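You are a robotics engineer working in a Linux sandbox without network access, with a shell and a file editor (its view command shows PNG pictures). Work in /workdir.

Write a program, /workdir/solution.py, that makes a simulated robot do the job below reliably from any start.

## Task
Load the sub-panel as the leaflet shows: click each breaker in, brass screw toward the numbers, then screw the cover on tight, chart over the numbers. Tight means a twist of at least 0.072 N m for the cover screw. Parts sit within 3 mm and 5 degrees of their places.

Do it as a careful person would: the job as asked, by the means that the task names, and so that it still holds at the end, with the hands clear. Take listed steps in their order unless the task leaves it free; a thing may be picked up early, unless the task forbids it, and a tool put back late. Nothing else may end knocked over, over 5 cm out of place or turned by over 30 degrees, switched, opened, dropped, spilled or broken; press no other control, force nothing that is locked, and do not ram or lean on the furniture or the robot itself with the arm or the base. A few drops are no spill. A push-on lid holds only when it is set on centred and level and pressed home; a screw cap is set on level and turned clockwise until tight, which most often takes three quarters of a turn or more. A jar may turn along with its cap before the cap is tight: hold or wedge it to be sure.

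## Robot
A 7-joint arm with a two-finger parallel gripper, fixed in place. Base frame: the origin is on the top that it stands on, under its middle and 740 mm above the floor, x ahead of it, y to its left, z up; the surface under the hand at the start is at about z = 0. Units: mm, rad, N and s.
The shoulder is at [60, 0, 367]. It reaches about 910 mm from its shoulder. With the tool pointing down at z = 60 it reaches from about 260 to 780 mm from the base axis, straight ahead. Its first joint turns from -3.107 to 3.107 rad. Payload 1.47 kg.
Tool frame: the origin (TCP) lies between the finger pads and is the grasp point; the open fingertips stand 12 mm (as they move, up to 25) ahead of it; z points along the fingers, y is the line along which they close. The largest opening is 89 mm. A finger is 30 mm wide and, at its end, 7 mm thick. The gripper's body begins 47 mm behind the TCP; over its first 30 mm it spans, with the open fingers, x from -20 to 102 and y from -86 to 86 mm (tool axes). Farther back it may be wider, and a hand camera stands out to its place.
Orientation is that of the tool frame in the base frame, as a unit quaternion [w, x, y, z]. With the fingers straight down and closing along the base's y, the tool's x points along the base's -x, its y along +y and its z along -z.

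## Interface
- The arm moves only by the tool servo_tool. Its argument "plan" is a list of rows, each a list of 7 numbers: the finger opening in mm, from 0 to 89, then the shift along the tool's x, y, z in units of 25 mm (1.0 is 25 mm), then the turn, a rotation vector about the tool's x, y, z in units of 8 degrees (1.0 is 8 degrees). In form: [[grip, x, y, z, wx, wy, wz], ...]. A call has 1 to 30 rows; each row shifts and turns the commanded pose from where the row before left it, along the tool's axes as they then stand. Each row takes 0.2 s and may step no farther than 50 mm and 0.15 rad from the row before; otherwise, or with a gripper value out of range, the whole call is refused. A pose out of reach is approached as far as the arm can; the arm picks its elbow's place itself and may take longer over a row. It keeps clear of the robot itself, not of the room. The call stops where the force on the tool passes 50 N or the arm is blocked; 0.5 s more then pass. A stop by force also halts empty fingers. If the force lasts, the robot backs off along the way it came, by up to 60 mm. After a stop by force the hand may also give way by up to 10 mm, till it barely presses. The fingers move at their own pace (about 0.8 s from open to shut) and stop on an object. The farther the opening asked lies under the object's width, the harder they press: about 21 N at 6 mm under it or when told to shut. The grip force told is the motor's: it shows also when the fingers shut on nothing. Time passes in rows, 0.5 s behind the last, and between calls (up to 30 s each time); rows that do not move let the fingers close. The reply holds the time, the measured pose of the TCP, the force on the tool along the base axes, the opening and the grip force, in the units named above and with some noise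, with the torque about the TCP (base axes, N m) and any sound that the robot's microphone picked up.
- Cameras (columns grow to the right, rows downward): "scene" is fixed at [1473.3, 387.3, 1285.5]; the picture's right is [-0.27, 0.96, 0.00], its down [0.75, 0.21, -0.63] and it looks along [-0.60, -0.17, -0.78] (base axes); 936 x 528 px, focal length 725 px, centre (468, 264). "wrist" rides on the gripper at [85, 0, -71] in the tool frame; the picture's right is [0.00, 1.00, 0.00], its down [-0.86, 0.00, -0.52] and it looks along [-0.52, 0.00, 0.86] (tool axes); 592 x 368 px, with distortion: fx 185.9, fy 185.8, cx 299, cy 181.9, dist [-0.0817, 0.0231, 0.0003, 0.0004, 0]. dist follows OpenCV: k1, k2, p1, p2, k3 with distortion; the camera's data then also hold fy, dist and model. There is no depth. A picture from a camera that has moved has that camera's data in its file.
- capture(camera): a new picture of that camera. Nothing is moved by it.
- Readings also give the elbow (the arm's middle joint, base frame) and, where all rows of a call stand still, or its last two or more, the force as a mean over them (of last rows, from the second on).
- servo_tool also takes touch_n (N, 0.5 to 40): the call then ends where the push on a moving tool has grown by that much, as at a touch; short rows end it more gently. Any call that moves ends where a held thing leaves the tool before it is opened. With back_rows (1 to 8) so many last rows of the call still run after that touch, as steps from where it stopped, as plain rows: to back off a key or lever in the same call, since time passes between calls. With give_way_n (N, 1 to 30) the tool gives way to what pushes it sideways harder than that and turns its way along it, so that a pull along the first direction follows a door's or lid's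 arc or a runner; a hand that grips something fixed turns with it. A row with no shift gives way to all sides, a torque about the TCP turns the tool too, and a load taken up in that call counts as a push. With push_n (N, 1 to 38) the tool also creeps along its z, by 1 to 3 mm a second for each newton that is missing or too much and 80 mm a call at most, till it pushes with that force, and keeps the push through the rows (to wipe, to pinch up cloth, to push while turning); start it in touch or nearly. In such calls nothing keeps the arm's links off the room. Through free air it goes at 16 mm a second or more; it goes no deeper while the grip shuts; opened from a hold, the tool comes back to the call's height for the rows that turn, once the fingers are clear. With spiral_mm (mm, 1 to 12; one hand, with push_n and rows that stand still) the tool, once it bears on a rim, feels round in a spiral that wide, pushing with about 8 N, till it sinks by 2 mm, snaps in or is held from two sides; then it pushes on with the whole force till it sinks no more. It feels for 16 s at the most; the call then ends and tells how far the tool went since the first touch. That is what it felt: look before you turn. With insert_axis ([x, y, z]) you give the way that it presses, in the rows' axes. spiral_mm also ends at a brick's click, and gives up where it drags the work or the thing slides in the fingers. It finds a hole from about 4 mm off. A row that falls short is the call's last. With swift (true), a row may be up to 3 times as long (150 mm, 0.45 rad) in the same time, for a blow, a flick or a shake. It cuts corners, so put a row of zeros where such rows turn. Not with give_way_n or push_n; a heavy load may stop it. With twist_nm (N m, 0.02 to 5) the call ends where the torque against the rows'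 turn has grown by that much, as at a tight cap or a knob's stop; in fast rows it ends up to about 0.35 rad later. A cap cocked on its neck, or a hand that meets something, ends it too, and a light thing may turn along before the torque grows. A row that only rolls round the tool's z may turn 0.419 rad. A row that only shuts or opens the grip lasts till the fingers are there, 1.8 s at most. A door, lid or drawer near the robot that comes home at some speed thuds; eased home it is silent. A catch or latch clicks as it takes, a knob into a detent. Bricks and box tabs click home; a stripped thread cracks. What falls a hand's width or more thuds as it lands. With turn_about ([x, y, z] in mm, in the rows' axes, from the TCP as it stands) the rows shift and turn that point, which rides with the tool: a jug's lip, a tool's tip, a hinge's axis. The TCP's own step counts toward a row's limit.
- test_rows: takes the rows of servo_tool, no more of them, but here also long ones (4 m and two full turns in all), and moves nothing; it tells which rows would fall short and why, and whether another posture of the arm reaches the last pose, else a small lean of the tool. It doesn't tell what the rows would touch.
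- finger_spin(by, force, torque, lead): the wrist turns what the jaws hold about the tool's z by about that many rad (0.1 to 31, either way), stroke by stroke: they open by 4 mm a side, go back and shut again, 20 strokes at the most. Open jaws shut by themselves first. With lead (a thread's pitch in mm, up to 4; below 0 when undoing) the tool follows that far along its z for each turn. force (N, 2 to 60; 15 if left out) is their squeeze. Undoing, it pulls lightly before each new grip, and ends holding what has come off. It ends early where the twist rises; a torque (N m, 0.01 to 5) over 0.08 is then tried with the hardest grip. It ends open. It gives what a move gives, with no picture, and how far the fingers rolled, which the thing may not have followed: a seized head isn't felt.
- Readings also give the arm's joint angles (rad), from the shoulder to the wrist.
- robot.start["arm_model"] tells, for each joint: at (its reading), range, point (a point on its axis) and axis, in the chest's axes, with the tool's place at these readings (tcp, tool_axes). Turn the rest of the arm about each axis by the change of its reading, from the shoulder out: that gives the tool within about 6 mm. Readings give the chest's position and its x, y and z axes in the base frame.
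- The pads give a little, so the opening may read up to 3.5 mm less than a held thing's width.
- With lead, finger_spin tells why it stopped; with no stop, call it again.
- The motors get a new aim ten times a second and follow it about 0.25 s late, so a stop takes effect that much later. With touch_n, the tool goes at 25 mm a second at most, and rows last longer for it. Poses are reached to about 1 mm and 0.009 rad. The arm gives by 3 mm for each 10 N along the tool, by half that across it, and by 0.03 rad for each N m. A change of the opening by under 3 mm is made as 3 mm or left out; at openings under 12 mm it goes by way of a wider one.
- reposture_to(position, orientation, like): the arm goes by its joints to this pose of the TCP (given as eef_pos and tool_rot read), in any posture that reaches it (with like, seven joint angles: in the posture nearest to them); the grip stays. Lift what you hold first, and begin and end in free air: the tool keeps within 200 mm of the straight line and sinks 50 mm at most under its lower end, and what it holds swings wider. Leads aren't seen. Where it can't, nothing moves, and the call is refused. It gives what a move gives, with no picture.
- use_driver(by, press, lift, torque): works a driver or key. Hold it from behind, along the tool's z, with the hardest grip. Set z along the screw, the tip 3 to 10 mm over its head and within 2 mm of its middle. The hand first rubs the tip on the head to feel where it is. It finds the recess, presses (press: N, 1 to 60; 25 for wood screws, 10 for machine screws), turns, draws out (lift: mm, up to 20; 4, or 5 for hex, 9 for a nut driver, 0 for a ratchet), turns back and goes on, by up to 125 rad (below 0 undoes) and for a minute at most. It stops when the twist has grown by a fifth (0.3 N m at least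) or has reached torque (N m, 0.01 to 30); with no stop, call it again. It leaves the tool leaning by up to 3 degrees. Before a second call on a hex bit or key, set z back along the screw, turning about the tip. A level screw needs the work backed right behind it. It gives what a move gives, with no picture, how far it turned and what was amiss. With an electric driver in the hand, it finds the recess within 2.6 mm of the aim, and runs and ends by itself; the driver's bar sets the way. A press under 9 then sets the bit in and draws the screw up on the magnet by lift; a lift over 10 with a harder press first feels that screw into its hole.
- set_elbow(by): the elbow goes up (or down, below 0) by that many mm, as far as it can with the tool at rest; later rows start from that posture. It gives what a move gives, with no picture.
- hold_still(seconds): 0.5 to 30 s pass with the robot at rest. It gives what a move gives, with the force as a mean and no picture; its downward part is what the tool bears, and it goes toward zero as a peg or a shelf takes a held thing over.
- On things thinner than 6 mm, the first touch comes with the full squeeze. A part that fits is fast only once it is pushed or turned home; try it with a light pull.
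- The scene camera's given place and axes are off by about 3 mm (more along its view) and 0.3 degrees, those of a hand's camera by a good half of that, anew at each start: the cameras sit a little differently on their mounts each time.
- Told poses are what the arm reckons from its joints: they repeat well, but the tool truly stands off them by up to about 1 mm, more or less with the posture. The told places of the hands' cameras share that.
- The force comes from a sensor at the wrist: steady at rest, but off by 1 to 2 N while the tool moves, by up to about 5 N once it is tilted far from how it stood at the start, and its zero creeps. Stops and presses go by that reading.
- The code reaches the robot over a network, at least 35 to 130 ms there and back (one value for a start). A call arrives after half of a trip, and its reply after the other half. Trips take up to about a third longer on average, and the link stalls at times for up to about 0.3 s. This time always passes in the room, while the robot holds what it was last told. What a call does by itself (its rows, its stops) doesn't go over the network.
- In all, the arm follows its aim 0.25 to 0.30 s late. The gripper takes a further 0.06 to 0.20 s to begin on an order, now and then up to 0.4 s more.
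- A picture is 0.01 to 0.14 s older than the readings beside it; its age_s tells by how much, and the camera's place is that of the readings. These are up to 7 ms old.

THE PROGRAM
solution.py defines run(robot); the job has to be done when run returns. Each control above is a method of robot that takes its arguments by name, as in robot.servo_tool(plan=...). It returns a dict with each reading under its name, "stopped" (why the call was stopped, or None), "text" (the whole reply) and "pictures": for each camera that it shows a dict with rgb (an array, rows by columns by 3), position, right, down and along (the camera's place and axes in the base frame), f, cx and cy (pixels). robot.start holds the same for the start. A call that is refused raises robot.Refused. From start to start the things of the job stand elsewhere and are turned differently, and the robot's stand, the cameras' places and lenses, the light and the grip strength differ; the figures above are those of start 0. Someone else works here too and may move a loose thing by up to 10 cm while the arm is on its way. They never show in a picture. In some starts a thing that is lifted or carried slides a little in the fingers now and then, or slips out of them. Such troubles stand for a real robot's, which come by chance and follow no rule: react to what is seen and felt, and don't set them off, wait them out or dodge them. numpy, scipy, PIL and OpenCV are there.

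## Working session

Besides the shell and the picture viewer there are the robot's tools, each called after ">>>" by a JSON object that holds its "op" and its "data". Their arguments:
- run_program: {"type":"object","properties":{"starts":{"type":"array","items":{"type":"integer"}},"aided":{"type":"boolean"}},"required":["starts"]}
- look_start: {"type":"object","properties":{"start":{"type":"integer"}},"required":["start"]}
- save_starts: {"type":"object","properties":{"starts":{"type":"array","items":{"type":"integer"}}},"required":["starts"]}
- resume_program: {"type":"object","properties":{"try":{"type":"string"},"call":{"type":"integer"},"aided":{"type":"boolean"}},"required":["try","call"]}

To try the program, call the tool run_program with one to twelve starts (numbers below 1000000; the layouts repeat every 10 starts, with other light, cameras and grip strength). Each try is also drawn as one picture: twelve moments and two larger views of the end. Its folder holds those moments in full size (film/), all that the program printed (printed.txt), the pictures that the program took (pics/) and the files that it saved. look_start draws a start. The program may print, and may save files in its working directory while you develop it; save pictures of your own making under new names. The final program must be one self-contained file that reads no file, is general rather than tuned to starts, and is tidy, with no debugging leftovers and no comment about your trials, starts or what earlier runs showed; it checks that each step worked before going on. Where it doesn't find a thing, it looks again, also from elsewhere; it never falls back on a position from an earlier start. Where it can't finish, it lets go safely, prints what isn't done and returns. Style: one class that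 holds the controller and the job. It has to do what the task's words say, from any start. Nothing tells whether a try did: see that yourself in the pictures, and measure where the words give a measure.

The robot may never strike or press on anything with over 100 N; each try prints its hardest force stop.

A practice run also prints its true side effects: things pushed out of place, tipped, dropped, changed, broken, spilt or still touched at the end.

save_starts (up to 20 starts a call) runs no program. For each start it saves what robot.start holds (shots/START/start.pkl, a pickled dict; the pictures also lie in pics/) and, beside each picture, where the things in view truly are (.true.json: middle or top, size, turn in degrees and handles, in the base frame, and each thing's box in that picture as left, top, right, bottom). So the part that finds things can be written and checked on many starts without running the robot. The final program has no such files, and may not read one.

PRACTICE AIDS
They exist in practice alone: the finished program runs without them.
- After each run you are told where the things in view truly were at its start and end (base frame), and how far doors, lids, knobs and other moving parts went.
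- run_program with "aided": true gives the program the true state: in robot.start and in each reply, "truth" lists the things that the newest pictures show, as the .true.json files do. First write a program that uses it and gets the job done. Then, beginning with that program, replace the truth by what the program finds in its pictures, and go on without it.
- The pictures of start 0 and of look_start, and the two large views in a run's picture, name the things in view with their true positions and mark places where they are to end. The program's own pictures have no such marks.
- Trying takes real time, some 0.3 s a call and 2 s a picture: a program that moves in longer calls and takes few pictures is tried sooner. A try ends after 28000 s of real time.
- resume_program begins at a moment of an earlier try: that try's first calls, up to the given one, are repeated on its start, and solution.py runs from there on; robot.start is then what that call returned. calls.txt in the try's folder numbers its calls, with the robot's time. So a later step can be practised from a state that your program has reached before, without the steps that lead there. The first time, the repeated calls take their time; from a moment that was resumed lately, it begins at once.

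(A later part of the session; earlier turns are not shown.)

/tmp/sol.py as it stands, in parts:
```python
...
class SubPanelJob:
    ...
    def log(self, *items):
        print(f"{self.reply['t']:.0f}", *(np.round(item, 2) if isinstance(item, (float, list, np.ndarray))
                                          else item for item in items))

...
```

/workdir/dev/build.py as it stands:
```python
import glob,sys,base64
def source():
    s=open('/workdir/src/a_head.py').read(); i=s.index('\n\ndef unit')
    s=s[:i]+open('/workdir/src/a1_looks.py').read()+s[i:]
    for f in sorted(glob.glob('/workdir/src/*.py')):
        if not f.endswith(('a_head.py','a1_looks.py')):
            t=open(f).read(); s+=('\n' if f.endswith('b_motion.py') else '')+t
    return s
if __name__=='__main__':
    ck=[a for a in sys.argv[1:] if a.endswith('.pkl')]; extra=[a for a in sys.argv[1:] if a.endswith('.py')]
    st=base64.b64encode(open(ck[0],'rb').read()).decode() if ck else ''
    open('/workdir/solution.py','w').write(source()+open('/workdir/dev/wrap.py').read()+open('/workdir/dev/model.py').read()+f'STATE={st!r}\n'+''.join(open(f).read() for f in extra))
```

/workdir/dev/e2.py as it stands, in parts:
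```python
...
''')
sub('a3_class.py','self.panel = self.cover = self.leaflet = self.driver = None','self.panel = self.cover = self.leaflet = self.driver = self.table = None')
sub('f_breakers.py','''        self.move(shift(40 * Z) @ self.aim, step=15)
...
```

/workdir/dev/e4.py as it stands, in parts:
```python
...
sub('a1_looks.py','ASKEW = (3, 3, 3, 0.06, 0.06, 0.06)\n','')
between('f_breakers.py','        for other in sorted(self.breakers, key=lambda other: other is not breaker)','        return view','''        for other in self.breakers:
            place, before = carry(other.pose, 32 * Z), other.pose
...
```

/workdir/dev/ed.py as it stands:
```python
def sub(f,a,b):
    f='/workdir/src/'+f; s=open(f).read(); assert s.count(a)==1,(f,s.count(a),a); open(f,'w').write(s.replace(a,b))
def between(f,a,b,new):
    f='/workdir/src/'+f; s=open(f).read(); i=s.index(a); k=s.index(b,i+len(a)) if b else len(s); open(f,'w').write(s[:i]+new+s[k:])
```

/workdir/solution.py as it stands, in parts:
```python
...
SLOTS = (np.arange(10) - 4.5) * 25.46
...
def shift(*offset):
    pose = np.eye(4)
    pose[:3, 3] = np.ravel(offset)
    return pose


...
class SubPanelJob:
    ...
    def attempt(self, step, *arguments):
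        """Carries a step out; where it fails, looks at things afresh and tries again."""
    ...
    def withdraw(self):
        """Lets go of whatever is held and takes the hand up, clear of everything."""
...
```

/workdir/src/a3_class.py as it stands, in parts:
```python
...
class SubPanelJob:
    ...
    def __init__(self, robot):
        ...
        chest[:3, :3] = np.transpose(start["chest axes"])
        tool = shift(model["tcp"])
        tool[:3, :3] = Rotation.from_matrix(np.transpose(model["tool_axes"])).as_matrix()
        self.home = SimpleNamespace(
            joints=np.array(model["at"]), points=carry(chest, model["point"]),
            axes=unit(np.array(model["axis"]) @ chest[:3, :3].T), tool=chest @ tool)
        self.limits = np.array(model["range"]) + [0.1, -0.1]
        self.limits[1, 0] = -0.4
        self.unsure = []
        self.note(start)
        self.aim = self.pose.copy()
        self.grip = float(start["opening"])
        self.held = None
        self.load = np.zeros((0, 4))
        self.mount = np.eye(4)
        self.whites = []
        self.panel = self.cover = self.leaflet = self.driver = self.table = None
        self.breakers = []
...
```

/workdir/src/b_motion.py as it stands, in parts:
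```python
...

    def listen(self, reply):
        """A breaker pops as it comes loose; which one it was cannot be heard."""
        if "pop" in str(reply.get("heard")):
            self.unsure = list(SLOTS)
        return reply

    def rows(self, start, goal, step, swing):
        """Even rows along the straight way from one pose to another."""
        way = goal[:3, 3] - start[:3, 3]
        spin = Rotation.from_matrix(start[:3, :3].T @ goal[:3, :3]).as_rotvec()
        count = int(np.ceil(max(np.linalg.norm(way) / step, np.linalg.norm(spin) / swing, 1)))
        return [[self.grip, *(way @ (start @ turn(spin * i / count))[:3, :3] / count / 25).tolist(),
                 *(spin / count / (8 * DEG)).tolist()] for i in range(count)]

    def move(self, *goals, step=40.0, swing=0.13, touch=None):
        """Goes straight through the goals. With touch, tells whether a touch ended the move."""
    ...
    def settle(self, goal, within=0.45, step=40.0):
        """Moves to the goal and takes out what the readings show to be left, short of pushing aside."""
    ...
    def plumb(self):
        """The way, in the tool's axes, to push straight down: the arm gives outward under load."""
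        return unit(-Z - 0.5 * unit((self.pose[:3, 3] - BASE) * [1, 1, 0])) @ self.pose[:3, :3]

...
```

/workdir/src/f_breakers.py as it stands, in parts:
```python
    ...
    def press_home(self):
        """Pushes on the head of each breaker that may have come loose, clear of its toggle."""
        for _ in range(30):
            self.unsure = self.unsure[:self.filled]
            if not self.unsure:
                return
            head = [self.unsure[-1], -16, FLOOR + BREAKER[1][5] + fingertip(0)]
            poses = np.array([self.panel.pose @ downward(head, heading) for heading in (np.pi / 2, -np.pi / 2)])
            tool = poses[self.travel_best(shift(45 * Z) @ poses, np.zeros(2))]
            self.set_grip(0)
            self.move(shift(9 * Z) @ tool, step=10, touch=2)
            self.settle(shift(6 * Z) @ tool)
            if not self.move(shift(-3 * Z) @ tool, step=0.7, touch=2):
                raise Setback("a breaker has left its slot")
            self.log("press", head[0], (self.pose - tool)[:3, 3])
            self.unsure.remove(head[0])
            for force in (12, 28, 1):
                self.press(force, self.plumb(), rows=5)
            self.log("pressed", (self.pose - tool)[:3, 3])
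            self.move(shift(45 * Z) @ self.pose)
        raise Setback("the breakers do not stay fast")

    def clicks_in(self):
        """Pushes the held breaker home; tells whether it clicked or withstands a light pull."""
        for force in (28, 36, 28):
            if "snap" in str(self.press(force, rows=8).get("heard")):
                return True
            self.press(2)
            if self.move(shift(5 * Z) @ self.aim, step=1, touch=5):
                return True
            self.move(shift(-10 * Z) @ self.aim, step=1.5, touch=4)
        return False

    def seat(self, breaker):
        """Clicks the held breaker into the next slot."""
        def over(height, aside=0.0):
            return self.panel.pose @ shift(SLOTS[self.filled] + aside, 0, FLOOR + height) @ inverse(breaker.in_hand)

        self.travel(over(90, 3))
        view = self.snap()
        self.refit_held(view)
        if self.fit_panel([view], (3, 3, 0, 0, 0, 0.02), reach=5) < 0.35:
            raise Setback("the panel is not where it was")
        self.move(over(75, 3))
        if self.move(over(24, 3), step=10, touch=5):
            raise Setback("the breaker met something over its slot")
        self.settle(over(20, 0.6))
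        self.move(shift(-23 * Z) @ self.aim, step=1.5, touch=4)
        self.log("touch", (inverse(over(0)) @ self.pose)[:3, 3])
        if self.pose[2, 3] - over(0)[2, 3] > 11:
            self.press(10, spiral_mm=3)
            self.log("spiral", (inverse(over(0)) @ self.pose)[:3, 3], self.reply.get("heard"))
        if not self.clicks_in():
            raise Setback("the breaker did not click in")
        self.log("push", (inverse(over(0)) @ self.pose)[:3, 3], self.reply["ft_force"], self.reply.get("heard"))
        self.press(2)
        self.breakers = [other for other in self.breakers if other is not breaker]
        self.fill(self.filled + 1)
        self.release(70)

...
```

```bash
cd /workdir/dev && python3 - <<'E'
from ed import *
between('b_motion.py','    def listen(self, reply):','    def rows(', '''    def listen(self, reply):
        """A breaker snaps as it goes home and pops as it comes loose; which one it was cannot be heard."""
        heard = str(reply.get("heard"))
        self.clicked |= "snap" in heard
        if "pop" in heard:
            self.unsure = set(SLOTS)
        return reply

''')
sub('a3_class.py','        self.unsure = []\n','        self.clicked = False\n        self.unsure = set()\n')
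sub('f_breakers.py','self.unsure = self.unsure[:self.filled]','self.unsure &= set(SLOTS[:self.filled])')
sub('f_breakers.py','head = [self.unsure[-1],','head = [max(self.unsure),')
between('f_breakers.py','    def clicks_in(self):','    def seat(','''    def clicks_in(self):
        """Pushes the held breaker home; tells whether it clicked.

        One that is silent but withstands a light pull passes, and is pressed again once it is let go.
        """
        for _ in range(3):
            for force, axis in ((28, Z), (36, self.plumb())):
                self.press(force, axis, rows=8)
                self.log("shove", force, self.pose[:3, 3], self.reply["ft_force"], self.reply.get("heard"))
                self.press(2, axis)
                if self.clicked:
                    return True
            if self.move(shift(5 * Z) @ self.aim, step=1, touch=5):
                self.unsure.add(SLOTS[self.filled])
                self.press(2)
                return True
            self.move(shift(-10 * Z) @ self.aim, step=1.5, touch=4)
        return False

''')
sub('f_breakers.py','''        self.settle(over(20, 0.6))
''','''        self.settle(over(20, 0.6))
        self.clicked = False
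''')
sub('f_breakers.py','''self.reply.get("heard"))
        self.press(2)
        self.breakers = [other''','''self.reply.get("heard"))
        self.breakers = [other''')
E
grep -n "unsure\|clicked" ../src/*.py
cat > x6.py <<'E'

def experiment(j):
    # first pushes too weak on odd slots; deaf to the click on slots 3 and 10
    press, listen = j.press, j.listen
    def weak(force, axis=Z, rows=4, **o):
        if force == 28 and rows == 8 and j.filled % 2 == 1: force = 7
        return press(force, axis, rows, **o)
    def deaf(reply):
        r = listen(reply)
        if j.filled in (2, 9): j.clicked = False
        return r
    j.__class__.press = lambda s, *a, **k: weak(*a, **k)
    j.__class__.listen = lambda s, r: deaf(r)
    j.attempt(j.survey)
    for n in range(1, 11): j.attempt(j.load_slot, n)
    j.attempt(j.press_home)
    j.withdraw()
E
python3 build.py x6.py && python3 -m py_compile ../solution.py
```

```text
../src/a3_class.py:27:        self.clicked = False
../src/a3_class.py:28:        self.unsure = set()
../src/b_motion.py:124:        self.clicked |= "snap" in heard
../src/b_motion.py:126:            self.unsure = set(SLOTS)
../src/f_breakers.py:127:            self.unsure &= set(SLOTS[:self.filled])
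../src/f_breakers.py:128:            if not self.unsure:
../src/f_breakers.py:130:            head = [max(self.unsure), -16, FLOOR + BREAKER[1][5] + fingertip(0)]
../src/f_breakers.py:139:            self.unsure.remove(head[0])
../src/f_breakers.py:147:        """Pushes the held breaker home; tells whether it clicked.
../src/f_breakers.py:156:                if self.clicked:
../src/f_breakers.py:159:                self.unsure.add(SLOTS[self.filled])
../src/f_breakers.py:179:        self.clicked = False
```

>>> {"op": "run_program", "data": {"starts": [240,242,248], "aided": true}}

```text
start 240: the program ran to its end; ended at 913 s after 606 calls; force stops 0; side effects: none; picture: runs/067_start240/film.png
truly, at the start (base frame, mm): grey sub-panel middle [605.0, 89.0, 33.0], turned 45.0 degrees; sub-panel cover middle [741.0, 437.0, 29.0], turned 119.0 degrees; twenty amp breaker middle [294.0, -316.0, 12.0], turned -46.0 degrees; ground fault breaker middle [362.0, -12.0, 12.0], turned 56.0 degrees; ground fault breaker middle [339.0, 141.0, 12.0], turned 40.0 degrees; fifteen amp breaker middle [460.0, 206.0, 12.0], turned 157.0 degrees; twenty amp breaker middle [530.0, -163.0, 12.0], turned 58.0 degrees; fifteen amp breaker middle [357.0, -209.0, 12.0], turned -41.0 degrees; ground fault breaker middle [185.0, -74.0, 37.0], turned -30.0 degrees; fifteen amp breaker middle [268.0, 62.0, 12.0], turned 53.0 degrees; twenty amp breaker middle [463.0, -264.0, 12.0], turned 166.0 degrees; fifteen amp breaker middle [343.0, -111.0, 37.0], turned 43.0 degrees; cover screw middle [436.0, -345.0, 4.0], turned -75.0 degrees; cover screw middle [408.0, 82.0, 4.0], turned 0.0 degrees; leaflet middle [277.0, 314.0, 133.0], turned 43.0 degrees; cross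 screwdriver middle [727.0, -30.0, 15.0], turned 51.0 degrees
truly, at the end (base frame, mm): grey sub-panel middle [605.0, 89.0, 33.0], turned 45.0 degrees; sub-panel cover middle [741.0, 437.0, 29.0], turned 119.0 degrees; twenty amp breaker middle [668.0, 151.0, 53.0], turned 45.0 degrees; ground fault breaker middle [560.0, 44.0, 53.0], turned 45.0 degrees; ground fault breaker middle [632.0, 115.0, 53.0], turned 45.0 degrees; fifteen amp breaker middle [614.0, 98.0, 53.0], turned 45.0 degrees; twenty amp breaker middle [596.0, 80.0, 53.0], turned 45.0 degrees; fifteen amp breaker middle [650.0, 133.0, 53.0], turned 45.0 degrees; ground fault breaker middle [542.0, 26.0, 53.0], turned 45.0 degrees; fifteen amp breaker middle [686.0, 169.0, 53.0], turned 45.0 degrees; twenty amp breaker middle [524.0, 8.0, 53.0], turned 45.0 degrees; fifteen amp breaker middle [578.0, 62.0, 53.0], turned 45.0 degrees; cover screw middle [436.0, -345.0, 4.0], turned -75.0 degrees
filled 10 calls 605

start 242: the program ran to its end; ended at 856 s after 532 calls; force stops 0; side effects: none; picture: runs/067_start242/film.png
truly, at the start (base frame, mm): grey sub-panel middle [534.0, -184.0, 33.0], turned 95.0 degrees; sub-panel cover middle [895.0, -140.0, 26.0], turned -66.0 degrees; twenty amp breaker middle [4.0, -406.0, 12.0], turned 94.0 degrees; ground fault breaker middle [131.0, -453.0, 12.0], turned -86.0 degrees; ground fault breaker middle [331.0, -164.0, 12.0], turned -37.0 degrees; fifteen amp breaker middle [201.0, -140.0, 37.0], turned 0.0 degrees; twenty amp breaker middle [196.0, -43.0, 12.0], turned 3.0 degrees; fifteen amp breaker middle [217.0, -337.0, 12.0], turned 175.0 degrees; ground fault breaker middle [211.0, -234.0, 12.0], turned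 178.0 degrees; fifteen amp breaker middle [331.0, -282.0, 12.0], turned 125.0 degrees; twenty amp breaker middle [108.0, -328.0, 37.0], turned 91.0 degrees; fifteen amp breaker middle [295.0, -401.0, 12.0], turned 2.0 degrees; cover screw middle [76.0, -205.0, 4.0], turned -54.0 degrees; cover screw middle [29.0, -321.0, 4.0], turned 131.0 degrees; cross screwdriver middle [473.0, -404.0, 15.0], turned 7.0 degrees
truly, at the end (base frame, mm): grey sub-panel middle [534.0, -184.0, 33.0], turned 95.0 degrees; sub-panel cover middle [895.0, -140.0, 26.0], turned -66.0 degrees; twenty amp breaker middle [535.0, -197.0, 53.0], turned 95.0 degrees; ground fault breaker middle [540.0, -247.0, 53.0], turned 95.0 degrees; ground fault breaker middle [531.0, -146.0, 53.0], turned 95.0 degrees; fifteen amp breaker middle [538.0, -222.0, 53.0], turned 95.0 degrees; twenty amp breaker middle [526.0, -95.0, 53.0], turned 95.0 degrees; fifteen amp breaker middle [529.0, -121.0, 53.0], turned 95.0 degrees; ground fault breaker middle [542.0, -273.0, 53.0], turned 95.0 degrees; fifteen amp breaker middle [524.0, -70.0, 53.0], turned 95.0 degrees; twenty amp breaker middle [544.0, -298.0, 53.0], turned 95.0 degrees; fifteen amp breaker middle [533.0, -171.0, 53.0], turned 95.0 degrees; cross screwdriver middle [473.0, -404.0, 15.0], turned 7.0 degrees
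filled 10 calls 531

start 248: the program ran to its end; ended at 947 s after 611 calls; force stops 0; side effects: none; picture: runs/067_start248/film.png
truly, at the start (base frame, mm): grey sub-panel middle [614.0, 119.0, 33.0], turned -44.0 degrees; sub-panel cover middle [817.0, 369.0, 28.0], turned -69.0 degrees; twenty amp breaker middle [360.0, -431.0, 12.0], turned 105.0 degrees; ground fault breaker middle [576.0, -258.0, 12.0], turned -72.0 degrees; ground fault breaker middle [343.0, -240.0, 12.0], turned -86.0 degrees; fifteen amp breaker middle [292.0, -51.0, 37.0], turned 24.0 degrees; twenty amp breaker middle [447.0, -358.0, 12.0], turned 43.0 degrees; fifteen amp breaker middle [511.0, -253.0, 12.0], turned 107.0 degrees; ground fault breaker middle [248.0, -330.0, 12.0], turned -123.0 degrees; fifteen amp breaker middle [425.0, -138.0, 12.0], turned 16.0 degrees; twenty amp breaker middle [568.0, -82.0, 12.0], turned -42.0 degrees; fifteen amp breaker middle [474.0, 6.0, 12.0], turned 76.0 degrees; cover screw middle [345.0, 104.0, 4.0], turned -150.0 degrees; cover screw middle [532.0, -163.0, 3.0], turned 178.0 degrees; leaflet middle [291.0, 239.0, 133.0], turned 49.0 degrees; cross screwdriver middle [700.0, -100.0, 15.0], turned 41.0 degrees
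truly, at the end (base frame, mm): grey sub-panel middle [614.0, 118.0, 33.0], turned -44.0 degrees; sub-panel cover middle [817.0, 369.0, 28.0], turned -69.0 degrees; twenty amp breaker middle [605.0, 127.0, 53.0], turned -44.0 degrees; ground fault breaker middle [642.0, 92.0, 53.0], turned -44.0 degrees; ground fault breaker middle [550.0, 180.0, 53.0], turned -44.0 degrees; fifteen amp breaker middle [587.0, 145.0, 53.0], turned -44.0 degrees; twenty amp breaker middle [532.0, 198.0, 53.0], turned -44.0 degrees; fifteen amp breaker middle [697.0, 39.0, 53.0], turned -43.0 degrees; ground fault breaker middle [569.0, 162.0, 53.0], turned -44.0 degrees; fifteen amp breaker middle [660.0, 75.0, 53.0], turned -44.0 degrees; twenty amp breaker middle [679.0, 57.0, 53.0], turned -44.0 degrees; fifteen amp breaker middle [624.0, 110.0, 53.0], turned -44.0 degrees; cover screw middle [532.0, -163.0, 3.0], turned 178.0 degrees
filled 10 calls 610
```

```bash
cd /workdir && for d in $(ls -d runs/067_*); do echo == $d; grep -E " (shove|push|press|pressed|SETBACK|spiral) " $d/log.txt | cut -c1-110; done | head -150
```

```text
== runs/067_start240
77 t123 shove 28 [527.9  11.2  87. ] [-12.7   0.1  25.4] snap
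78 t125 push [-0.95  0.71  0.58] [-0.7  0.3 -0.1] None
120 t189 shove 28 [545.2  28.7  89.2] [-3.3  0.1  6.7] None
122 t193 shove 36 [544.6  28.9  87.1] [-2.3 -0.1 40.1] snap
123 t194 push [-0.45  0.31  1.49] [-1.3  0.4  3.7] None
184 t289 shove 28 [563.9  46.7  87.2] [-14.4  -1.2  26.4] snap
186 t292 shove 36 [562.6  46.8  86.9] [-3.5  1.  40.7] None
189 t296 push [ 0.04 -0.86  0.73] [-0.9  1.1  0. ] None
196 t309 press -63.65 [0.25 0.52 0.3 ]
199 t313 pressed [0.25 0.52 0.3 ]
225 t348 shove 28 [581.4  64.4  89.7] [-3.4 -0.3  6.2] None
227 t352 shove 36 [580.1  64.4  87.3] [-1.9  0.5 40. ] snap
228 t353 push [-0.34  0.8   1.71] [2.1 0.5 2.5] None
270 t420 shove 28 [600.2  83.1  87.4] [-14.8  -3.3  27.3] snap
271 t422 push [ 0.27 -0.48  0.27] [-0.7  0.1 -2.5] None
341 t526 shove 28 [617.6 100.2  89.6] [-2.9 -1.2  6. ] None
343 t530 shove 36 [616.5 100.6  87.4] [ 0.6 -2.  38.2] snap
344 t531 push [-0.11 -0.26  0.37] [ 0.  -1.1  3.6] None
397 t614 shove 28 [635.4 118.5  87.3] [-14.2  -1.1  26.4] snap
398 t615 push [-0.43  0.33  1.25] [-0.2  0.6 -2.6] None
450 t693 shove 28 [652.7 135.6  89.3] [-1.3  1.2  6.4] None
452 t696 shove 36 [651.1 135.4  87.1] [ 2.8  2.6 36.7] snap
453 t698 push [0.23 0.53 0.41] [2.4 2.6 4.6] None
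505 t769 shove 28 [672.6 155.5  87.4] [-15.9  -2.   26.2] snap
506 t770 push [-0.62  0.3   1.1 ] [-2.4  2.1  0.3] None
581 t876 shove 28 [689.4 172.1  89.4] [-3.6  1.5  5.8] None
583 t880 shove 36 [687.4 171.6  87.2] [ 2.1  3.2 35.1] snap
586 t884 push [0.47 0.55 0.29] [1.1 2.7 2.1] None
593 t897 press 114.57 [0.22 0.04 0.3 ]
596 t902 pressed [-0.08  0.04  0.3 ]
== runs/067_start242
55 t96 shove 28 [ 544.6 -292.9   87.4] [-13.    8.2  26.4] snap
56 t98 push [-0.72  0.53  0.95] [ 0.4 -0.2 -1.8] None
101 t170 shove 28 [ 542.6 -269.1   89.4] [-4.1  2.2  6. ] None
103 t173 shove 36 [ 541.8 -268.4   87.6] [-2.6  0.8 39.3] snap
104 t175 push [-0.7   0.29  0.94] [-2.7  1.1  5. ] None
155 t251 shove 28 [ 539.9 -243.3   87.4] [-14.8   7.2  26.7] snap
157 t255 shove 36 [ 539.7 -243.1   87.3] [-0.9 -0.3 38.7] None
160 t260 push [-0.54  0.43 -0.14] [ 1.7 -2.1  1.4] None
168 t274 press -63.65 [0.07 0.31 0.6 ]
171 t279 pressed [0.07 0.31 0.6 ]
202 t325 shove 28 [ 538.1 -217.5   89.3] [-2.9  0.9  4.6] None
204 t329 shove 36 [ 537.3 -217.1   87.6] [-1.2 -0.1 39.6] snap
205 t330 push [-0.65 -0.05  0.07] [ 0.8 -1.6  2.5] None
255 t407 shove 28 [ 535.5 -193.1   87.4] [-13.5   3.7  26.1] snap
256 t408 push [ 0.07  0.3  -0.01] [-0.4 -2.7 -1.6] None
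301 t482 shove 28 [ 534.6 -166.6   88.9] [-4.5  1.7  5.2] None
303 t486 shove 36 [ 532.7 -166.6   87.6] [-3.8  1.9 41. ] snap
304 t488 push [-1.05  1.   -0.15] [-0.6  1.6  2.9] None
353 t567 shove 28 [ 531.1 -142.    87.6] [-14.2   2.8  27.3] snap
354 t569 push [-0.77  0.21  0.47] [-2.1 -1.9  0.4] None
399 t640 shove 28 [ 529.6 -116.7   89.1] [-2.1  1.5  5.7] None
401 t644 shove 36 [ 528.5 -116.8   87.6] [-2.2  1.7 40.3] snap
402 t645 push [-0.29  0.5  -0.75] [0.  2.3 3.1] None
463 t745 shove 28 [526.7 -91.3  87.6] [-12.8   2.7  26.1] snap
464 t746 push [-0.49  0.07 -0.3 ] [ 0.6  0.  -2.5] None
510 t822 shove 28 [524.8 -65.7  89.6] [-1.7  1.2  6.3] None
512 t825 shove 36 [523.8 -66.1  87.5] [ 0.9  1.7 38.3] snap
515 t830 push [-0.21  0.39 -0.14] [2.4 1.  1.3] None
522 t843 press 114.57 [ 0.23 -0.1   0.5 ]
525 t848 pressed [ 0.23 -0.1   0.5 ]
== runs/067_start248
75 t127 shove 28 [537.3 193.   93.7] [-13.3  -8.   26.5] None
77 t131 shove 36 [535.  194.2  87.6] [ 3.2  0.5 37.1] snap
78 t132 push [-0.2   0.4  -0.88] [2.4 1.1 2.2] None
94 t159 SETBACK the arm was stopped: stopped in row 10: the held thing left the tool; the commanded pose is no
163 t261 shove 28 [553.7 177.3  96. ] [-2.7 -0.3  7. ] None
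165 t265 shove 36 [553.  176.9  88.3] [ 4.   3.9 31. ] snap
166 t266 push [-0.01  0.12  4.82] [ 6.4  4.8 -1.7] None
216 t351 shove 28 [572.  159.3  88.5] [-13.2  -4.6  27.5] snap
218 t355 shove 36 [571.3 159.5  87.6] [-1.  -0.1 39.4] None
221 t359 push [-0.62  0.48  0.94] [2.9 0.7 2.9] None
232 t375 press -63.65 [ 0.46 -0.2   0.4 ]
235 t380 pressed [ 0.56 -0.2   0.4 ]
261 t420 shove 28 [590.  142.7  89. ] [-3.5  1.9  5.3] None
263 t423 shove 36 [588.8 142.7  87.4] [-2.4  2.4 40. ] snap
264 t425 push [-0.82  0.42  0.49] [-2.8  2.8  5.5] None
306 t495 shove 28 [607.8 125.1  87.4] [-16.5  -2.6  27.9] snap
307 t496 push [-0.38 -0.17  0.09] [-2.1  2.8 -0.9] None
351 t565 shove 28 [627.2 106.1  89.2] [-3.1  2.   7. ] None
353 t568 shove 36 [626.5 106.5  87.4] [ 2.7  4.3 37.1] snap
354 t570 push [-0.04  0.    0.68] [2.7 3.9 2.9] None
418 t665 shove 28 [646.3  88.7  92.7] [-13.2  -2.2  26.1] snap
419 t666 push [ 0.75 -0.45 -1.92] [ 0.2  1.1 -1.7] None
424 t673 SETBACK a breaker is not where it was
495 t777 shove 28 [662.8  71.6  89.5] [-1.5  0.4  4.5] None
497 t780 shove 36 [662.1  71.7  87.9] [ 6.2  0.9 35. ] snap
498 t782 push [-0.37  0.64  0.28] [3.7 1.7 2.4] None
544 t847 shove 28 [682.3  53.4  88.4] [-13.5  -1.2  26.8] snap
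545 t848 push [-0.8   0.78  0.48] [ 4.2  2.3 -0.2] None
589 t915 shove 28 [700.8  35.4  89.6] [-1.7  0.3  5.1] None
591 t919 shove 36 [699.4  36.   88. ] [ 6.8  1.3 33.9] snap
594 t923 push [ 0.27  0.32 -0.19] [0.3 0.8 1.1] None
601 t935 press 114.57 [-0.19  0.41  0.5 ]
604 t940 pressed [-0.09  0.31  0.3 ]
```

```bash
cd /workdir/dev && python3 build.py && cat lg.sh rep.sh
```

```text
#!/bin/bash
d=$(ls -d /workdir/runs/* | tail -1); grep -v "^  \|^$" $d/log.txt | sed 's/the force on the tool changed by as much as was asked[^[]*/TOUCH /' | cut -c1-${1:-150} | tail -${2:-40}
#!/bin/bash
for d in /workdir/runs/$1_start*; do echo "== $d $(grep END $d/log.txt) snaps $(grep -c 'push.*snap' $d/log.txt) highcarry $(grep -c 'carry False' $d/log.txt)"; grep "SETBACK\|stray\|spiral\|push.*None\|Error\|set lying\|breakers " $d/log.txt | cut -c1-${2:-120} | head -${3:-14}; done
```

>>> {"op": "run_program", "data": {"starts": [245,244,255,254], "aided": true}}

```text
start 245: the program ran to its end; ended at 2226 s after 1350 calls; force stops 0; side effects: none; picture: runs/068_start245/film.png
truly, at the start (base frame, mm): grey sub-panel middle [605.0, 18.0, 33.0], turned 45.0 degrees; sub-panel cover middle [749.0, 326.0, 29.0], turned -46.0 degrees; twenty amp breaker middle [352.0, -429.0, 12.0], turned -29.0 degrees; ground fault breaker middle [348.0, -80.0, 12.0], turned 35.0 degrees; ground fault breaker middle [523.0, -220.0, 12.0], turned -58.0 degrees; fifteen amp breaker middle [365.0, 57.0, 12.0], turned -159.0 degrees; twenty amp breaker middle [473.0, -348.0, 12.0], turned -48.0 degrees; fifteen amp breaker middle [281.0, -356.0, 12.0], turned 49.0 degrees; ground fault breaker middle [564.0, 250.0, 12.0], turned 46.0 degrees; fifteen amp breaker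 middle [489.0, 187.0, 12.0], turned 54.0 degrees; twenty amp breaker middle [429.0, -272.0, 12.0], turned 132.0 degrees; fifteen amp breaker middle [349.0, -241.0, 12.0], turned 121.0 degrees; cover screw middle [413.0, 87.0, 4.0], turned -174.0 degrees; leaflet middle [318.0, 260.0, 133.0], turned 41.0 degrees; cross screwdriver middle [682.0, -121.0, 15.0], turned 38.0 degrees
truly, at the end (base frame, mm): grey sub-panel middle [605.0, 18.0, 33.0], turned 45.0 degrees; sub-panel cover middle [605.0, 17.0, 79.0], turned 45.0 degrees; twenty amp breaker middle [524.0, -63.0, 53.0], turned 46.0 degrees; ground fault breaker middle [542.0, -45.0, 53.0], turned 45.0 degrees; ground fault breaker middle [632.0, 45.0, 53.0], turned 45.0 degrees; fifteen amp breaker middle [650.0, 63.0, 53.0], turned 45.0 degrees; twenty amp breaker middle [596.0, 9.0, 53.0], turned 45.0 degrees; fifteen amp breaker middle [578.0, -9.0, 53.0], turned 45.0 degrees; ground fault breaker middle [560.0, -27.0, 53.0], turned 45.0 degrees; fifteen amp breaker middle [686.0, 99.0, 53.0], turned 45.0 degrees; twenty amp breaker middle [668.0, 81.0, 53.0], turned 45.0 degrees; fifteen amp breaker middle [614.0, 27.0, 53.0], turned 45.0 degrees; cover screw middle [670.0, -47.0, 63.0], turned -128.0 degrees; cross screwdriver middle [681.0, -118.0, 16.0], turned 41.0 degrees
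The sub-panel is loaded and its cover is screwed on tight.
filled 10 calls 1349

start 244: the program ran to its end; ended at 1893 s after 1064 calls; force stops 0; side effects: none; picture: runs/068_start244/film.png
truly, at the start (base frame, mm): grey sub-panel middle [573.0, 119.0, 33.0], turned 44.0 degrees; sub-panel cover middle [756.0, 476.0, 29.0], turned 44.0 degrees; twenty amp breaker middle [357.0, -172.0, 12.0], turned -21.0 degrees; ground fault breaker middle [260.0, 35.0, 12.0], turned -55.0 degrees; ground fault breaker middle [213.0, -181.0, 12.0], turned 135.0 degrees; fifteen amp breaker middle [545.0, -181.0, 12.0], turned 171.0 degrees; twenty amp breaker middle [465.0, -92.0, 12.0], turned -134.0 degrees; fifteen amp breaker middle [437.0, -143.0, 37.0], turned 43.0 degrees; ground fault breaker middle [472.0, 278.0, 12.0], turned 179.0 degrees; fifteen amp breaker middle [380.0, -20.0, 12.0], turned -93.0 degrees; twenty amp breaker middle [256.0, -293.0, 12.0], turned 67.0 degrees; fifteen amp breaker middle [295.0, -83.0, 12.0], turned -115.0 degrees; cover screw middle [320.0, -161.0, 4.0], turned 163.0 degrees; cover screw middle [323.0, 156.0, 4.0], turned -24.0 degrees
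truly, at the end (base frame, mm): grey sub-panel middle [574.0, 119.0, 33.0], turned 44.0 degrees; sub-panel cover middle [574.0, 119.0, 79.0], turned 44.0 degrees; twenty amp breaker middle [638.0, 180.0, 53.0], turned 44.0 degrees; ground fault breaker middle [528.0, 75.0, 53.0], turned 44.0 degrees; ground fault breaker middle [510.0, 57.0, 53.0], turned 44.0 degrees; fifteen amp breaker middle [584.0, 128.0, 53.0], turned 44.0 degrees; twenty amp breaker middle [565.0, 110.0, 53.0], turned 44.0 degrees; fifteen amp breaker middle [546.0, 92.0, 53.0], turned 44.0 degrees; ground fault breaker middle [601.0, 145.0, 53.0], turned 44.0 degrees; fifteen amp breaker middle [657.0, 198.0, 53.0], turned 44.0 degrees; twenty amp breaker middle [491.0, 40.0, 53.0], turned 44.0 degrees; fifteen amp breaker middle [620.0, 163.0, 53.0], turned 44.0 degrees; cover screw middle [638.0, 52.0, 63.0], turned -133.0 degrees
The sub-panel is loaded and its cover is screwed on tight.
filled 10 calls 1062

start 255: the program ran to its end; ended at 2138 s after 1227 calls; force stops 0; side effects: none; picture: runs/068_start255/film.png
truly, at the start (base frame, mm): grey sub-panel middle [605.0, 18.0, 33.0], turned 45.0 degrees; sub-panel cover middle [749.0, 326.0, 29.0], turned -46.0 degrees; twenty amp breaker middle [352.0, -429.0, 12.0], turned -29.0 degrees; ground fault breaker middle [348.0, -80.0, 12.0], turned 35.0 degrees; ground fault breaker middle [523.0, -220.0, 12.0], turned -58.0 degrees; fifteen amp breaker middle [365.0, 57.0, 12.0], turned -159.0 degrees; twenty amp breaker middle [473.0, -348.0, 12.0], turned -48.0 degrees; fifteen amp breaker middle [281.0, -356.0, 12.0], turned 49.0 degrees; ground fault breaker middle [564.0, 250.0, 12.0], turned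 46.0 degrees; fifteen amp breaker middle [489.0, 187.0, 12.0], turned 54.0 degrees; twenty amp breaker middle [429.0, -272.0, 12.0], turned 132.0 degrees; fifteen amp breaker middle [349.0, -241.0, 12.0], turned 121.0 degrees; cover screw middle [413.0, 87.0, 4.0], turned -174.0 degrees; cross screwdriver middle [682.0, -121.0, 15.0], turned 38.0 degrees; leaflet middle [318.0, 260.0, 133.0], turned 41.0 degrees
truly, at the end (base frame, mm): grey sub-panel middle [605.0, 18.0, 33.0], turned 45.0 degrees; sub-panel cover middle [605.0, 18.0, 79.0], turned 45.0 degrees; twenty amp breaker middle [524.0, -63.0, 53.0], turned 45.0 degrees; ground fault breaker middle [542.0, -45.0, 53.0], turned 45.0 degrees; ground fault breaker middle [560.0, -27.0, 53.0], turned 45.0 degrees; fifteen amp breaker middle [650.0, 63.0, 53.0], turned 45.0 degrees; twenty amp breaker middle [596.0, 9.0, 53.0], turned 45.0 degrees; fifteen amp breaker middle [578.0, -9.0, 53.0], turned 45.0 degrees; ground fault breaker middle [632.0, 45.0, 53.0], turned 45.0 degrees; fifteen amp breaker middle [614.0, 27.0, 53.0], turned 45.0 degrees; twenty amp breaker middle [668.0, 81.0, 53.0], turned 45.0 degrees; fifteen amp breaker middle [685.0, 99.0, 53.0], turned 45.0 degrees; cover screw middle [670.0, -47.0, 63.0], turned 15.0 degrees; cross screwdriver middle [683.0, -121.0, 15.0], turned 40.0 degrees
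The sub-panel is loaded and its cover is screwed on tight.
filled 10 calls 1227

start 254: the program ran to its end; ended at 1851 s after 1070 calls; force stops 0; side effects: none; picture: runs/068_start254/film.png
truly, at the start (base frame, mm): grey sub-panel middle [573.0, 119.0, 33.0], turned 44.0 degrees; sub-panel cover middle [756.0, 476.0, 29.0], turned 44.0 degrees; twenty amp breaker middle [357.0, -172.0, 12.0], turned -21.0 degrees; ground fault breaker middle [260.0, 35.0, 12.0], turned -55.0 degrees; ground fault breaker middle [213.0, -181.0, 12.0], turned 135.0 degrees; fifteen amp breaker middle [545.0, -181.0, 12.0], turned 171.0 degrees; twenty amp breaker middle [465.0, -92.0, 12.0], turned -134.0 degrees; fifteen amp breaker middle [437.0, -143.0, 37.0], turned 43.0 degrees; ground fault breaker middle [472.0, 278.0, 12.0], turned 179.0 degrees; fifteen amp breaker middle [380.0, -20.0, 12.0], turned -93.0 degrees; twenty amp breaker middle [256.0, -293.0, 12.0], turned 67.0 degrees; fifteen amp breaker middle [295.0, -83.0, 12.0], turned -115.0 degrees; cover screw middle [320.0, -161.0, 4.0], turned 163.0 degrees; cover screw middle [323.0, 156.0, 4.0], turned -24.0 degrees
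truly, at the end (base frame, mm): grey sub-panel middle [574.0, 119.0, 33.0], turned 44.0 degrees; sub-panel cover middle [573.0, 120.0, 79.0], turned 44.0 degrees; twenty amp breaker middle [638.0, 180.0, 53.0], turned 44.0 degrees; ground fault breaker middle [528.0, 75.0, 53.0], turned 44.0 degrees; ground fault breaker middle [509.0, 57.0, 53.0], turned 43.0 degrees; fifteen amp breaker middle [583.0, 128.0, 53.0], turned 44.0 degrees; twenty amp breaker middle [564.0, 110.0, 53.0], turned 44.0 degrees; fifteen amp breaker middle [546.0, 93.0, 53.0], turned 43.0 degrees; ground fault breaker middle [601.0, 145.0, 53.0], turned 44.0 degrees; fifteen amp breaker middle [656.0, 198.0, 53.0], turned 43.0 degrees; twenty amp breaker middle [491.0, 40.0, 53.0], turned 44.0 degrees; fifteen amp breaker middle [619.0, 163.0, 53.0], turned 44.0 degrees; cover screw middle [637.0, 52.0, 63.0], turned -143.0 degrees
The sub-panel is loaded and its cover is screwed on tight.
filled 10 calls 1069
```

```bash
cd /workdir && for d in $(ls -d runs/068_*); do echo == $d; grep -E " (SETBACK|spiral|shove 36) " $d/log.txt | cut -c1-150; grep -i -E "passed|blocked|50 N" $d/trace.txt | cut -c1-300; done
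```

```text
== runs/068_start244
455 t717 SETBACK the arm was stopped: stopped in row 6: the held thing left the tool; the commanded pose is now the measured one
== runs/068_start245
346 t524 SETBACK the arm was stopped: stopped in row 1: the held thing left the tool; the commanded pose is now the measured one
381 t576 SETBACK the fingers shut on the wrong width
486 t738 SETBACK the arm was stopped: stopped in row 9: the held thing left the tool; the commanded pose is now the measured one
759 t1140 SETBACK the arm was stopped: stopped in row 14: the held thing left the tool; the commanded pose is now the measured one
1208 t2015 SETBACK the arm was stopped: stopped in row 6: the held thing left the tool; the commanded pose is now the measured one
== runs/068_start254
1027 t1798 SETBACK something lies in the way
== runs/068_start255
150 t236 SETBACK the fingers shut on the wrong width
442 t678 SETBACK the arm was stopped: stopped in row 6: the held thing left the tool; the commanded pose is now the measured one
471 t718 SETBACK a breaker is not where it was
682 t1052 SETBACK the arm was stopped: stopped in row 2: the held thing left the tool; the commanded pose is now the measured one
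```

```bash
cd /workdir && python3 - <<'E'
import json,os,numpy as np
d='runs/063_start245'
c=[l.split() for l in open(d+'/calls.txt')]
t=[float(x[1]) for x in c]; du=[0]+[round(b-a,1) for a,b in zip(t,t[1:])]
for i in range(1,760):
    if c[i][3]=='hold_still' and c[i+1][3]!='capture':
        print(c[i][0],c[i][1],' '.join(f"{x[3][:3]}{y}" for x,y in zip(c[i-9:i+9],du[i-9:i+9])))
print([(x[0],x[3][:6]) for x in c if x[3] in('finger_spin','use_driver')][:6])
E
sed -n '1015,1040p' runs/068_start254/trace.txt | sed -e 's/ q \[.*//' -e 's/stopped=stopped in row \([0-9]*\).*/STOP \1/' | cut -c1-190; awk '$1>=1005' runs/068_start254/log.txt | cut -c1-140
```

```text
423 640.4 rep3.5 ser0.7 ser2.4 ser0.8 ser1.8 ser1.5 ser2.6 ser2.6 ser1.6 hol1.1 ser2.3 ser1.1 ser1.0 rep3.0 ser1.6 hol1.0 cap0.1 rep1.5
680 1040.7 hol1.0 cap0.1 ser1.4 rep1.9 ser2.4 ser0.7 ser1.2 ser0.9 ser0.7 hol1.1 ser1.1 ser1.2 rep5.4 hol1.0 cap0.1 rep4.4 hol1.1 cap0.0
[('819', 'finger'), ('837', 'finger'), ('868', 'finger'), ('890', 'finger')]
1015 servo_tool {'plan': (2, [0.0, 0.0, 0.0], 0.0), 'push_n': 9.0, 'insert_axis': [0.4356832556693472, 0.001508195144656667, 0.9000987868432907], 'turn_about': [67.07514010452122, 0.01677745
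1016 servo_tool {'plan': (2, [0.0, 0.0, 0.0], 0.0), 'push_n': 9.0, 'insert_axis': [0.4356832556693472, 0.001508195144656667, 0.9000987868432907], 'turn_about': [67.07514010452122, 0.01677745
1017 servo_tool {'plan': (2, [0.0, 0.0, 0.0], 0.0), 'push_n': 9.0, 'insert_axis': [0.4356832556693472, 0.001508195144656667, 0.9000987868432907], 'turn_about': [67.07514010452122, 0.01677745
1018 servo_tool {'plan': (2, [0.0, 0.0, 0.0], 0.0), 'push_n': 9.0, 'insert_axis': [0.4356832556693472, 0.001508195144656667, 0.9000987868432907], 'turn_about': [67.07514010452122, 0.01677745
1019 servo_tool {'plan': (2, [0.0, 0.0, 0.0], 0.0), 'push_n': 9.0, 'insert_axis': [0.4356832556693472, 0.001508195144656667, 0.9000987868432907], 'turn_about': [67.07514010452122, 0.01677745
1020 servo_tool {'plan': (4, [0.0, 0.0, 0.0], 0.0), 'push_n': 1.0, 'insert_axis': [0.43568325566934724, 0.0015081951446566672, 0.9000987868432908]} t=1785.0 eef_pos=[637.4, 51.4, 222.2] ft_f
1021 servo_tool {'plan': (7, [-10.8, -0.1, -22.9], 0.0)} t=1787.0 eef_pos=[637.3, 51.0, 247.1] ft_force=[-0.3, 0.3, -1.3] torque=[-0.05, 0.0, 0.05] opening=32.7
1022 servo_tool {'plan': (8, [-0.9, 51.6, 35.7], 0.0)} t=1789.9 eef_pos=[652.0, 16.4, 199.0] ft_force=[-0.3, 0.1, -1.1] torque=[-0.06, -0.02, 0.02] opening=32.7
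1023 servo_tool {'plan': (8, [-43.8, 56.4, 38.0], 0.0)} t=1792.1 eef_pos=[661.3, -11.8, 122.0] ft_force=[0.2, 0.1, -0.7] torque=[-0.09, 0.0, 0.02] opening=32.7
1024 servo_tool {'plan': (7, [-56.4, 24.7, 20.2], 0.0)} t=1794.1 eef_pos=[668.3, -30.0, 59.6] ft_force=[-0.3, 0.1, -1.0] torque=[-0.04, -0.06, -0.06] opening=32.7
1025 servo_tool {'plan': (2, [-17.4, 0.0, 9.9], 0.0)} t=1795.1 eef_pos=[668.4, -31.4, 40.1] ft_force=[-0.2, 0.2, -0.7] torque=[-0.09, -0.02, -0.05] opening=32.7
1026 servo_tool {'plan': (1, [-0.0, 0.0, 0.0], 0.0)} t=1795.9 eef_pos=[668.2, -31.1, 40.3] ft_force=[-0.3, 0.1, -0.9] torque=[-0.05, -0.04, -0.04] opening=32.7
1027 servo_tool {'plan': (2, [-13.0, 0.0, 7.5], 0.0), 'touch_n': 4} t=1797.5 eef_pos=[668.4, -31.2, 26.8] ft_force=[-0.5, 0.2, 0.3] torque=[-0.08, -0.04, -0.06] opening=32.7 STOP 2
1028 hold_still {'seconds': 0.5} t=1798.5 eef_pos=[668.4, -31.2, 26.8] ft_force=[-0.1, 0.3, 0.2] torque=[-0.09, -0.04, -0.07] opening=32.7
1029 servo_tool {'plan': (2, [25.9, -0.1, -15.1], 0.0)} t=1799.7 eef_pos=[668.3, -30.7, 57.3] ft_force=[-0.5, 0.0, -1.0] torque=[-0.04, -0.06, -0.07] opening=32.7
1030 servo_tool {'plan': (4, [2.8, 0.0, -0.4], 0.0)} t=1801.1 eef_pos=[668.4, -29.2, 59.8] ft_force=[-0.6, 0.1, -0.9] torque=[-0.05, -0.05, -0.07] opening=32.7
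1031 servo_tool {'plan': (2, [-17.4, 0.0, 9.9], 0.0)} t=1802.1 eef_pos=[668.8, -29.7, 39.9] ft_force=[-0.3, 0.2, -1.0] torque=[-0.06, -0.05, -0.06] opening=32.7
1032 servo_tool {'plan': (1, [-0.0, 0.0, 0.0], 0.0)} t=1802.9 eef_pos=[668.5, -29.5, 39.7] ft_force=[0.0, 0.1, -1.0] torque=[-0.05, -0.02, -0.02] opening=32.7
1033 servo_tool {'plan': (2, [-13.0, 0.0, 7.5], 0.0), 'touch_n': 4} t=1804.4 eef_pos=[667.9, -29.7, 26.9] ft_force=[0.3, 0.0, 0.4] torque=[-0.07, -0.03, -0.04] opening=32.7 STOP 2
1034 servo_tool {'plan': (7, [-23.3, 0.0, 13.4], 0.0), 'touch_n': 4} t=1805.5 eef_pos=[668.5, -29.6, 26.8] ft_force=[-0.8, 0.0, 1.0] torque=[-0.08, 0.0, -0.03] opening=32.7 STOP 2
1035 servo_tool {'plan': (1, [0.0, 0.0, 0.0], 48.0)} t=1806.7 eef_pos=[668.5, -29.5, 26.7] ft_force=[-0.1, 0.3, 0.0] torque=[-0.07, -0.03, -0.05] opening=48.1
1036 servo_tool {'plan': (1, [0.0, 0.0, 0.0], 48.0)} t=1807.5 eef_pos=[668.5, -29.6, 26.8] ft_force=[-0.1, 0.1, 0.2] torque=[-0.06, -0.03, -0.04] opening=48.1
1037 servo_tool {'plan': (3, [-0.0, 0.0, -45.0], 48.0), 'touch_n': 8} t=1809.9 eef_pos=[646.6, -62.1, 49.3] ft_force=[-0.3, 0.2, 0.0] torque=[-0.05, -0.05, -0.05] opening=48.1
1038 servo_tool {'plan': (1, [10.4, -0.0, -6.0], 48.0), 'touch_n': 8} t=1811.0 eef_pos=[646.7, -62.1, 61.4] ft_force=[-0.1, 0.0, 0.1] torque=[-0.04, -0.04, -0.03] opening=48.1
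1039 servo_tool {'plan': (1, [10.4, -0.0, -6.0], 48.0), 'touch_n': 8} t=1812.1 eef_pos=[646.1, -61.8, 73.6] ft_force=[-0.3, 0.2, -0.2] torque=[-0.01, -0.08, -0.04] opening=48.1
1040 servo_tool {'plan': (1, [10.4, -0.0, -6.0], 48.0), 'touch_n': 8} t=1813.2 eef_pos=[646.2, -61.9, 85.3] ft_force=[-0.2, 0.2, -0.2] torque=[-0.02, -0.07, -0.05] opening=48.1
1007 t1770 recess 5 -0.21 [-4.15 -5.87  3.2 ]
1018 t1782 twists 48.0 0.04 [-0.29  0.73 -0.93] [ 0.   -0.02 -0.02  0.03  0.1   0.11  0.14  0.18  0.21] [639.26  52.86  68.9 ] None
1021 t1787 CHECKPOINT 1021 stage 19
1021 t1787 carry True 0.0 46 20.0 0.98 247.1
1027 t1798 down 12.37
1027 t1798 SETBACK something lies in the way
1029 t1800 carry True 30.0 8 20.0 0.78 60.48
1033 t1804 down 12.47
1061 t1838 again 0.8 [ 0.33 -0.06  0.  ]
1061 t1838 again 0.94 [0.51 0.55 0.18]
1061 t1838 breakers 0 of 0
1065 t1846 driver 0.7 [-2.49 -1.93 -0.19] [664.15 -35.16  14.98]
1065 t1846 CHECKPOINT 1065 stage 20
1069 t1851 END 796.03 83.34
```

```bash
cd /workdir && python3 - <<'E'
import json,os,numpy as np
d='runs/063_start245'
c=[l.split() for l in open(d+'/calls.txt')]
t=[float(x[1]) for x in c]; du=[0]+[round(b-a,1) for a,b in zip(t,t[1:])]
s=''
for i in range(735,len(c)):
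    k=c[i][3][:3]
    s+=(f" [{c[i][0]}]" if k in('cap','fin') else ' ')+('' if k=='ser' else k)+str(du[i])
print(s)
print([x[0] for x in c[400:450] if x[3]=='capture'])
E
```

```text
 0.8 0.8 3.5 1.2 0.8 1.1 0.8 rep2.0 1.2 0.7 1.2 0.7 2.7 0.8 0.7 0.8 0.7 2.3 0.7 1.6 rep4.9 hol1.0 [758]cap0.1 rep4.1 hol1.1 [761]cap0.0 2.0 rep2.1 2.4 0.8 0.7 1.5 1.2 1.7 rep1.2 rep1.5 rep1.6 rep1.7 rep1.1 1.1 0.8 0.7 0.8 0.8 2.5 0.8 0.7 3.2 1.2 0.7 1.2 0.8 rep2.2 rep0.8 1.2 0.9 1.1 0.8 2.5 0.9 1.0 0.8 0.7 2.2 0.7 rep1.6 1.0 0.8 0.7 0.8 2.7 0.7 0.8 0.7 0.8 2.1 0.8 1.2 1.3 0.8 0.7 1.2 1.4 [819]fin61.6 1.3 rep1.5 1.0 0.7 1.2 0.7 2.6 0.8 0.8 0.7 0.8 2.8 0.7 1.2 1.3 1.2 1.4 [837]fin65.4 1.3 rep1.3 1.0 0.7 1.2 0.7 2.6 0.8 0.8 0.7 0.8 3.2 0.7 rep1.5 1.5 1.5 0.8 0.8 2.7 1.5 1.6 0.8 0.8 2.1 0.8 1.1 1.4 0.7 1.2 1.3 [868]fin68.8 0.9 rep1.5 1.5 1.6 1.1 0.9 2.9 0.9 1.5 0.7 0.8 2.6 0.8 1.1 1.4 0.7 0.8 0.8 0.7 1.4 1.3 [890]fin73.8 1.3 rep0.9 1.5 1.1 0.8 2.6 0.9 0.8 0.7 0.8 3.3 1.5 1.6 rep2.2 hol1.0 [906]cap0.1 rep4.5 hol1.0 [909]cap0.1 4.8 rep1.4 1.7 0.7 2.5 0.8 0.8 1.1 1.4 2.7 0.7 0.8 2.3 1.3 1.3 1.4 rep3.6 hol1.0 [928]cap0.1 1.4 rep2.5 rep1.1 1.5 1.0 1.6 0.8 0.9 0.7 0.8 2.3 0.8 0.8 1.1 2.4 1.4 rep1.5 rep1.4 rep2.0 rep1.3 rep1.1 rep0.7 hol2.1 2.3 4.0 2.1 2.0 0.9 2.1 0.9 2.1 1.1 2.0 1.0 2.4 0.7 0.8 0.7 1.4 2.0 1.0 hol2.1 1.5 4.1 1.4 2.8 0.9 2.9 1.1 2.1 0.9 2.1 0.9 2.0 1.0 2.4 0.7 0.8 0.8 1.3 1.4 1.3 1.4 1.4 1.3 1.4 1.3 1.4 1.3 1.0 1.0 0.9 1.4 1.9 5.0 hol2.1 1.5 4.2 1.4 2.1 1.0 2.0 1.0 1.9 1.0 1.9 0.9 2.0 1.0 2.5 0.8 0.7 1.0 1.3 2.0 2.5 hol2.0 1.6 4.1 1.4 2.9 1.0 2.8 1.0 2.9 1.2 2.3 0.8 0.7 0.8 1.3 1.4 1.4 1.3 1.4 1.3 1.4 1.4 1.3 1.4 1.0 0.9 1.0 1.4 1.9 rep1.8 rep1.3 rep1.8 rep1.2 1.7 0.8 1.1 1.1 hol1.0 1.1 1.1 0.8 0.8 1.1 1.0 1.0 1.0 0.8 2.3 1.1 1.0 1.1 1.0 rep2.1 rep2.0 1.3 hol1.1 [1081]cap0.0 rep1.5 hol1.0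 [1084]cap0.1 rep2.2 hol1.0 [1087]cap0.1 rep2.2 hol1.0 [1090]cap0.1 rep1.3 hol1.1 [1093]cap0.0 rep2.3 hol1.1 [1096]cap0.1 3.6 rep2.1 hol1.1 [1100]cap0.0 4.1 rep1.4 1.7 0.8 0.7 2.5 0.8 1.7 1.1 3.4 1.5 0.7 2.4 1.0 1.1 1.4 1.6 rep1.9 hol1.0 [1120]cap0.1 hol1.1 1.1 rep1.9 hol1.1 [1125]cap0.0
['412', '430', '433', '436', '439', '442', '445', '449']
```

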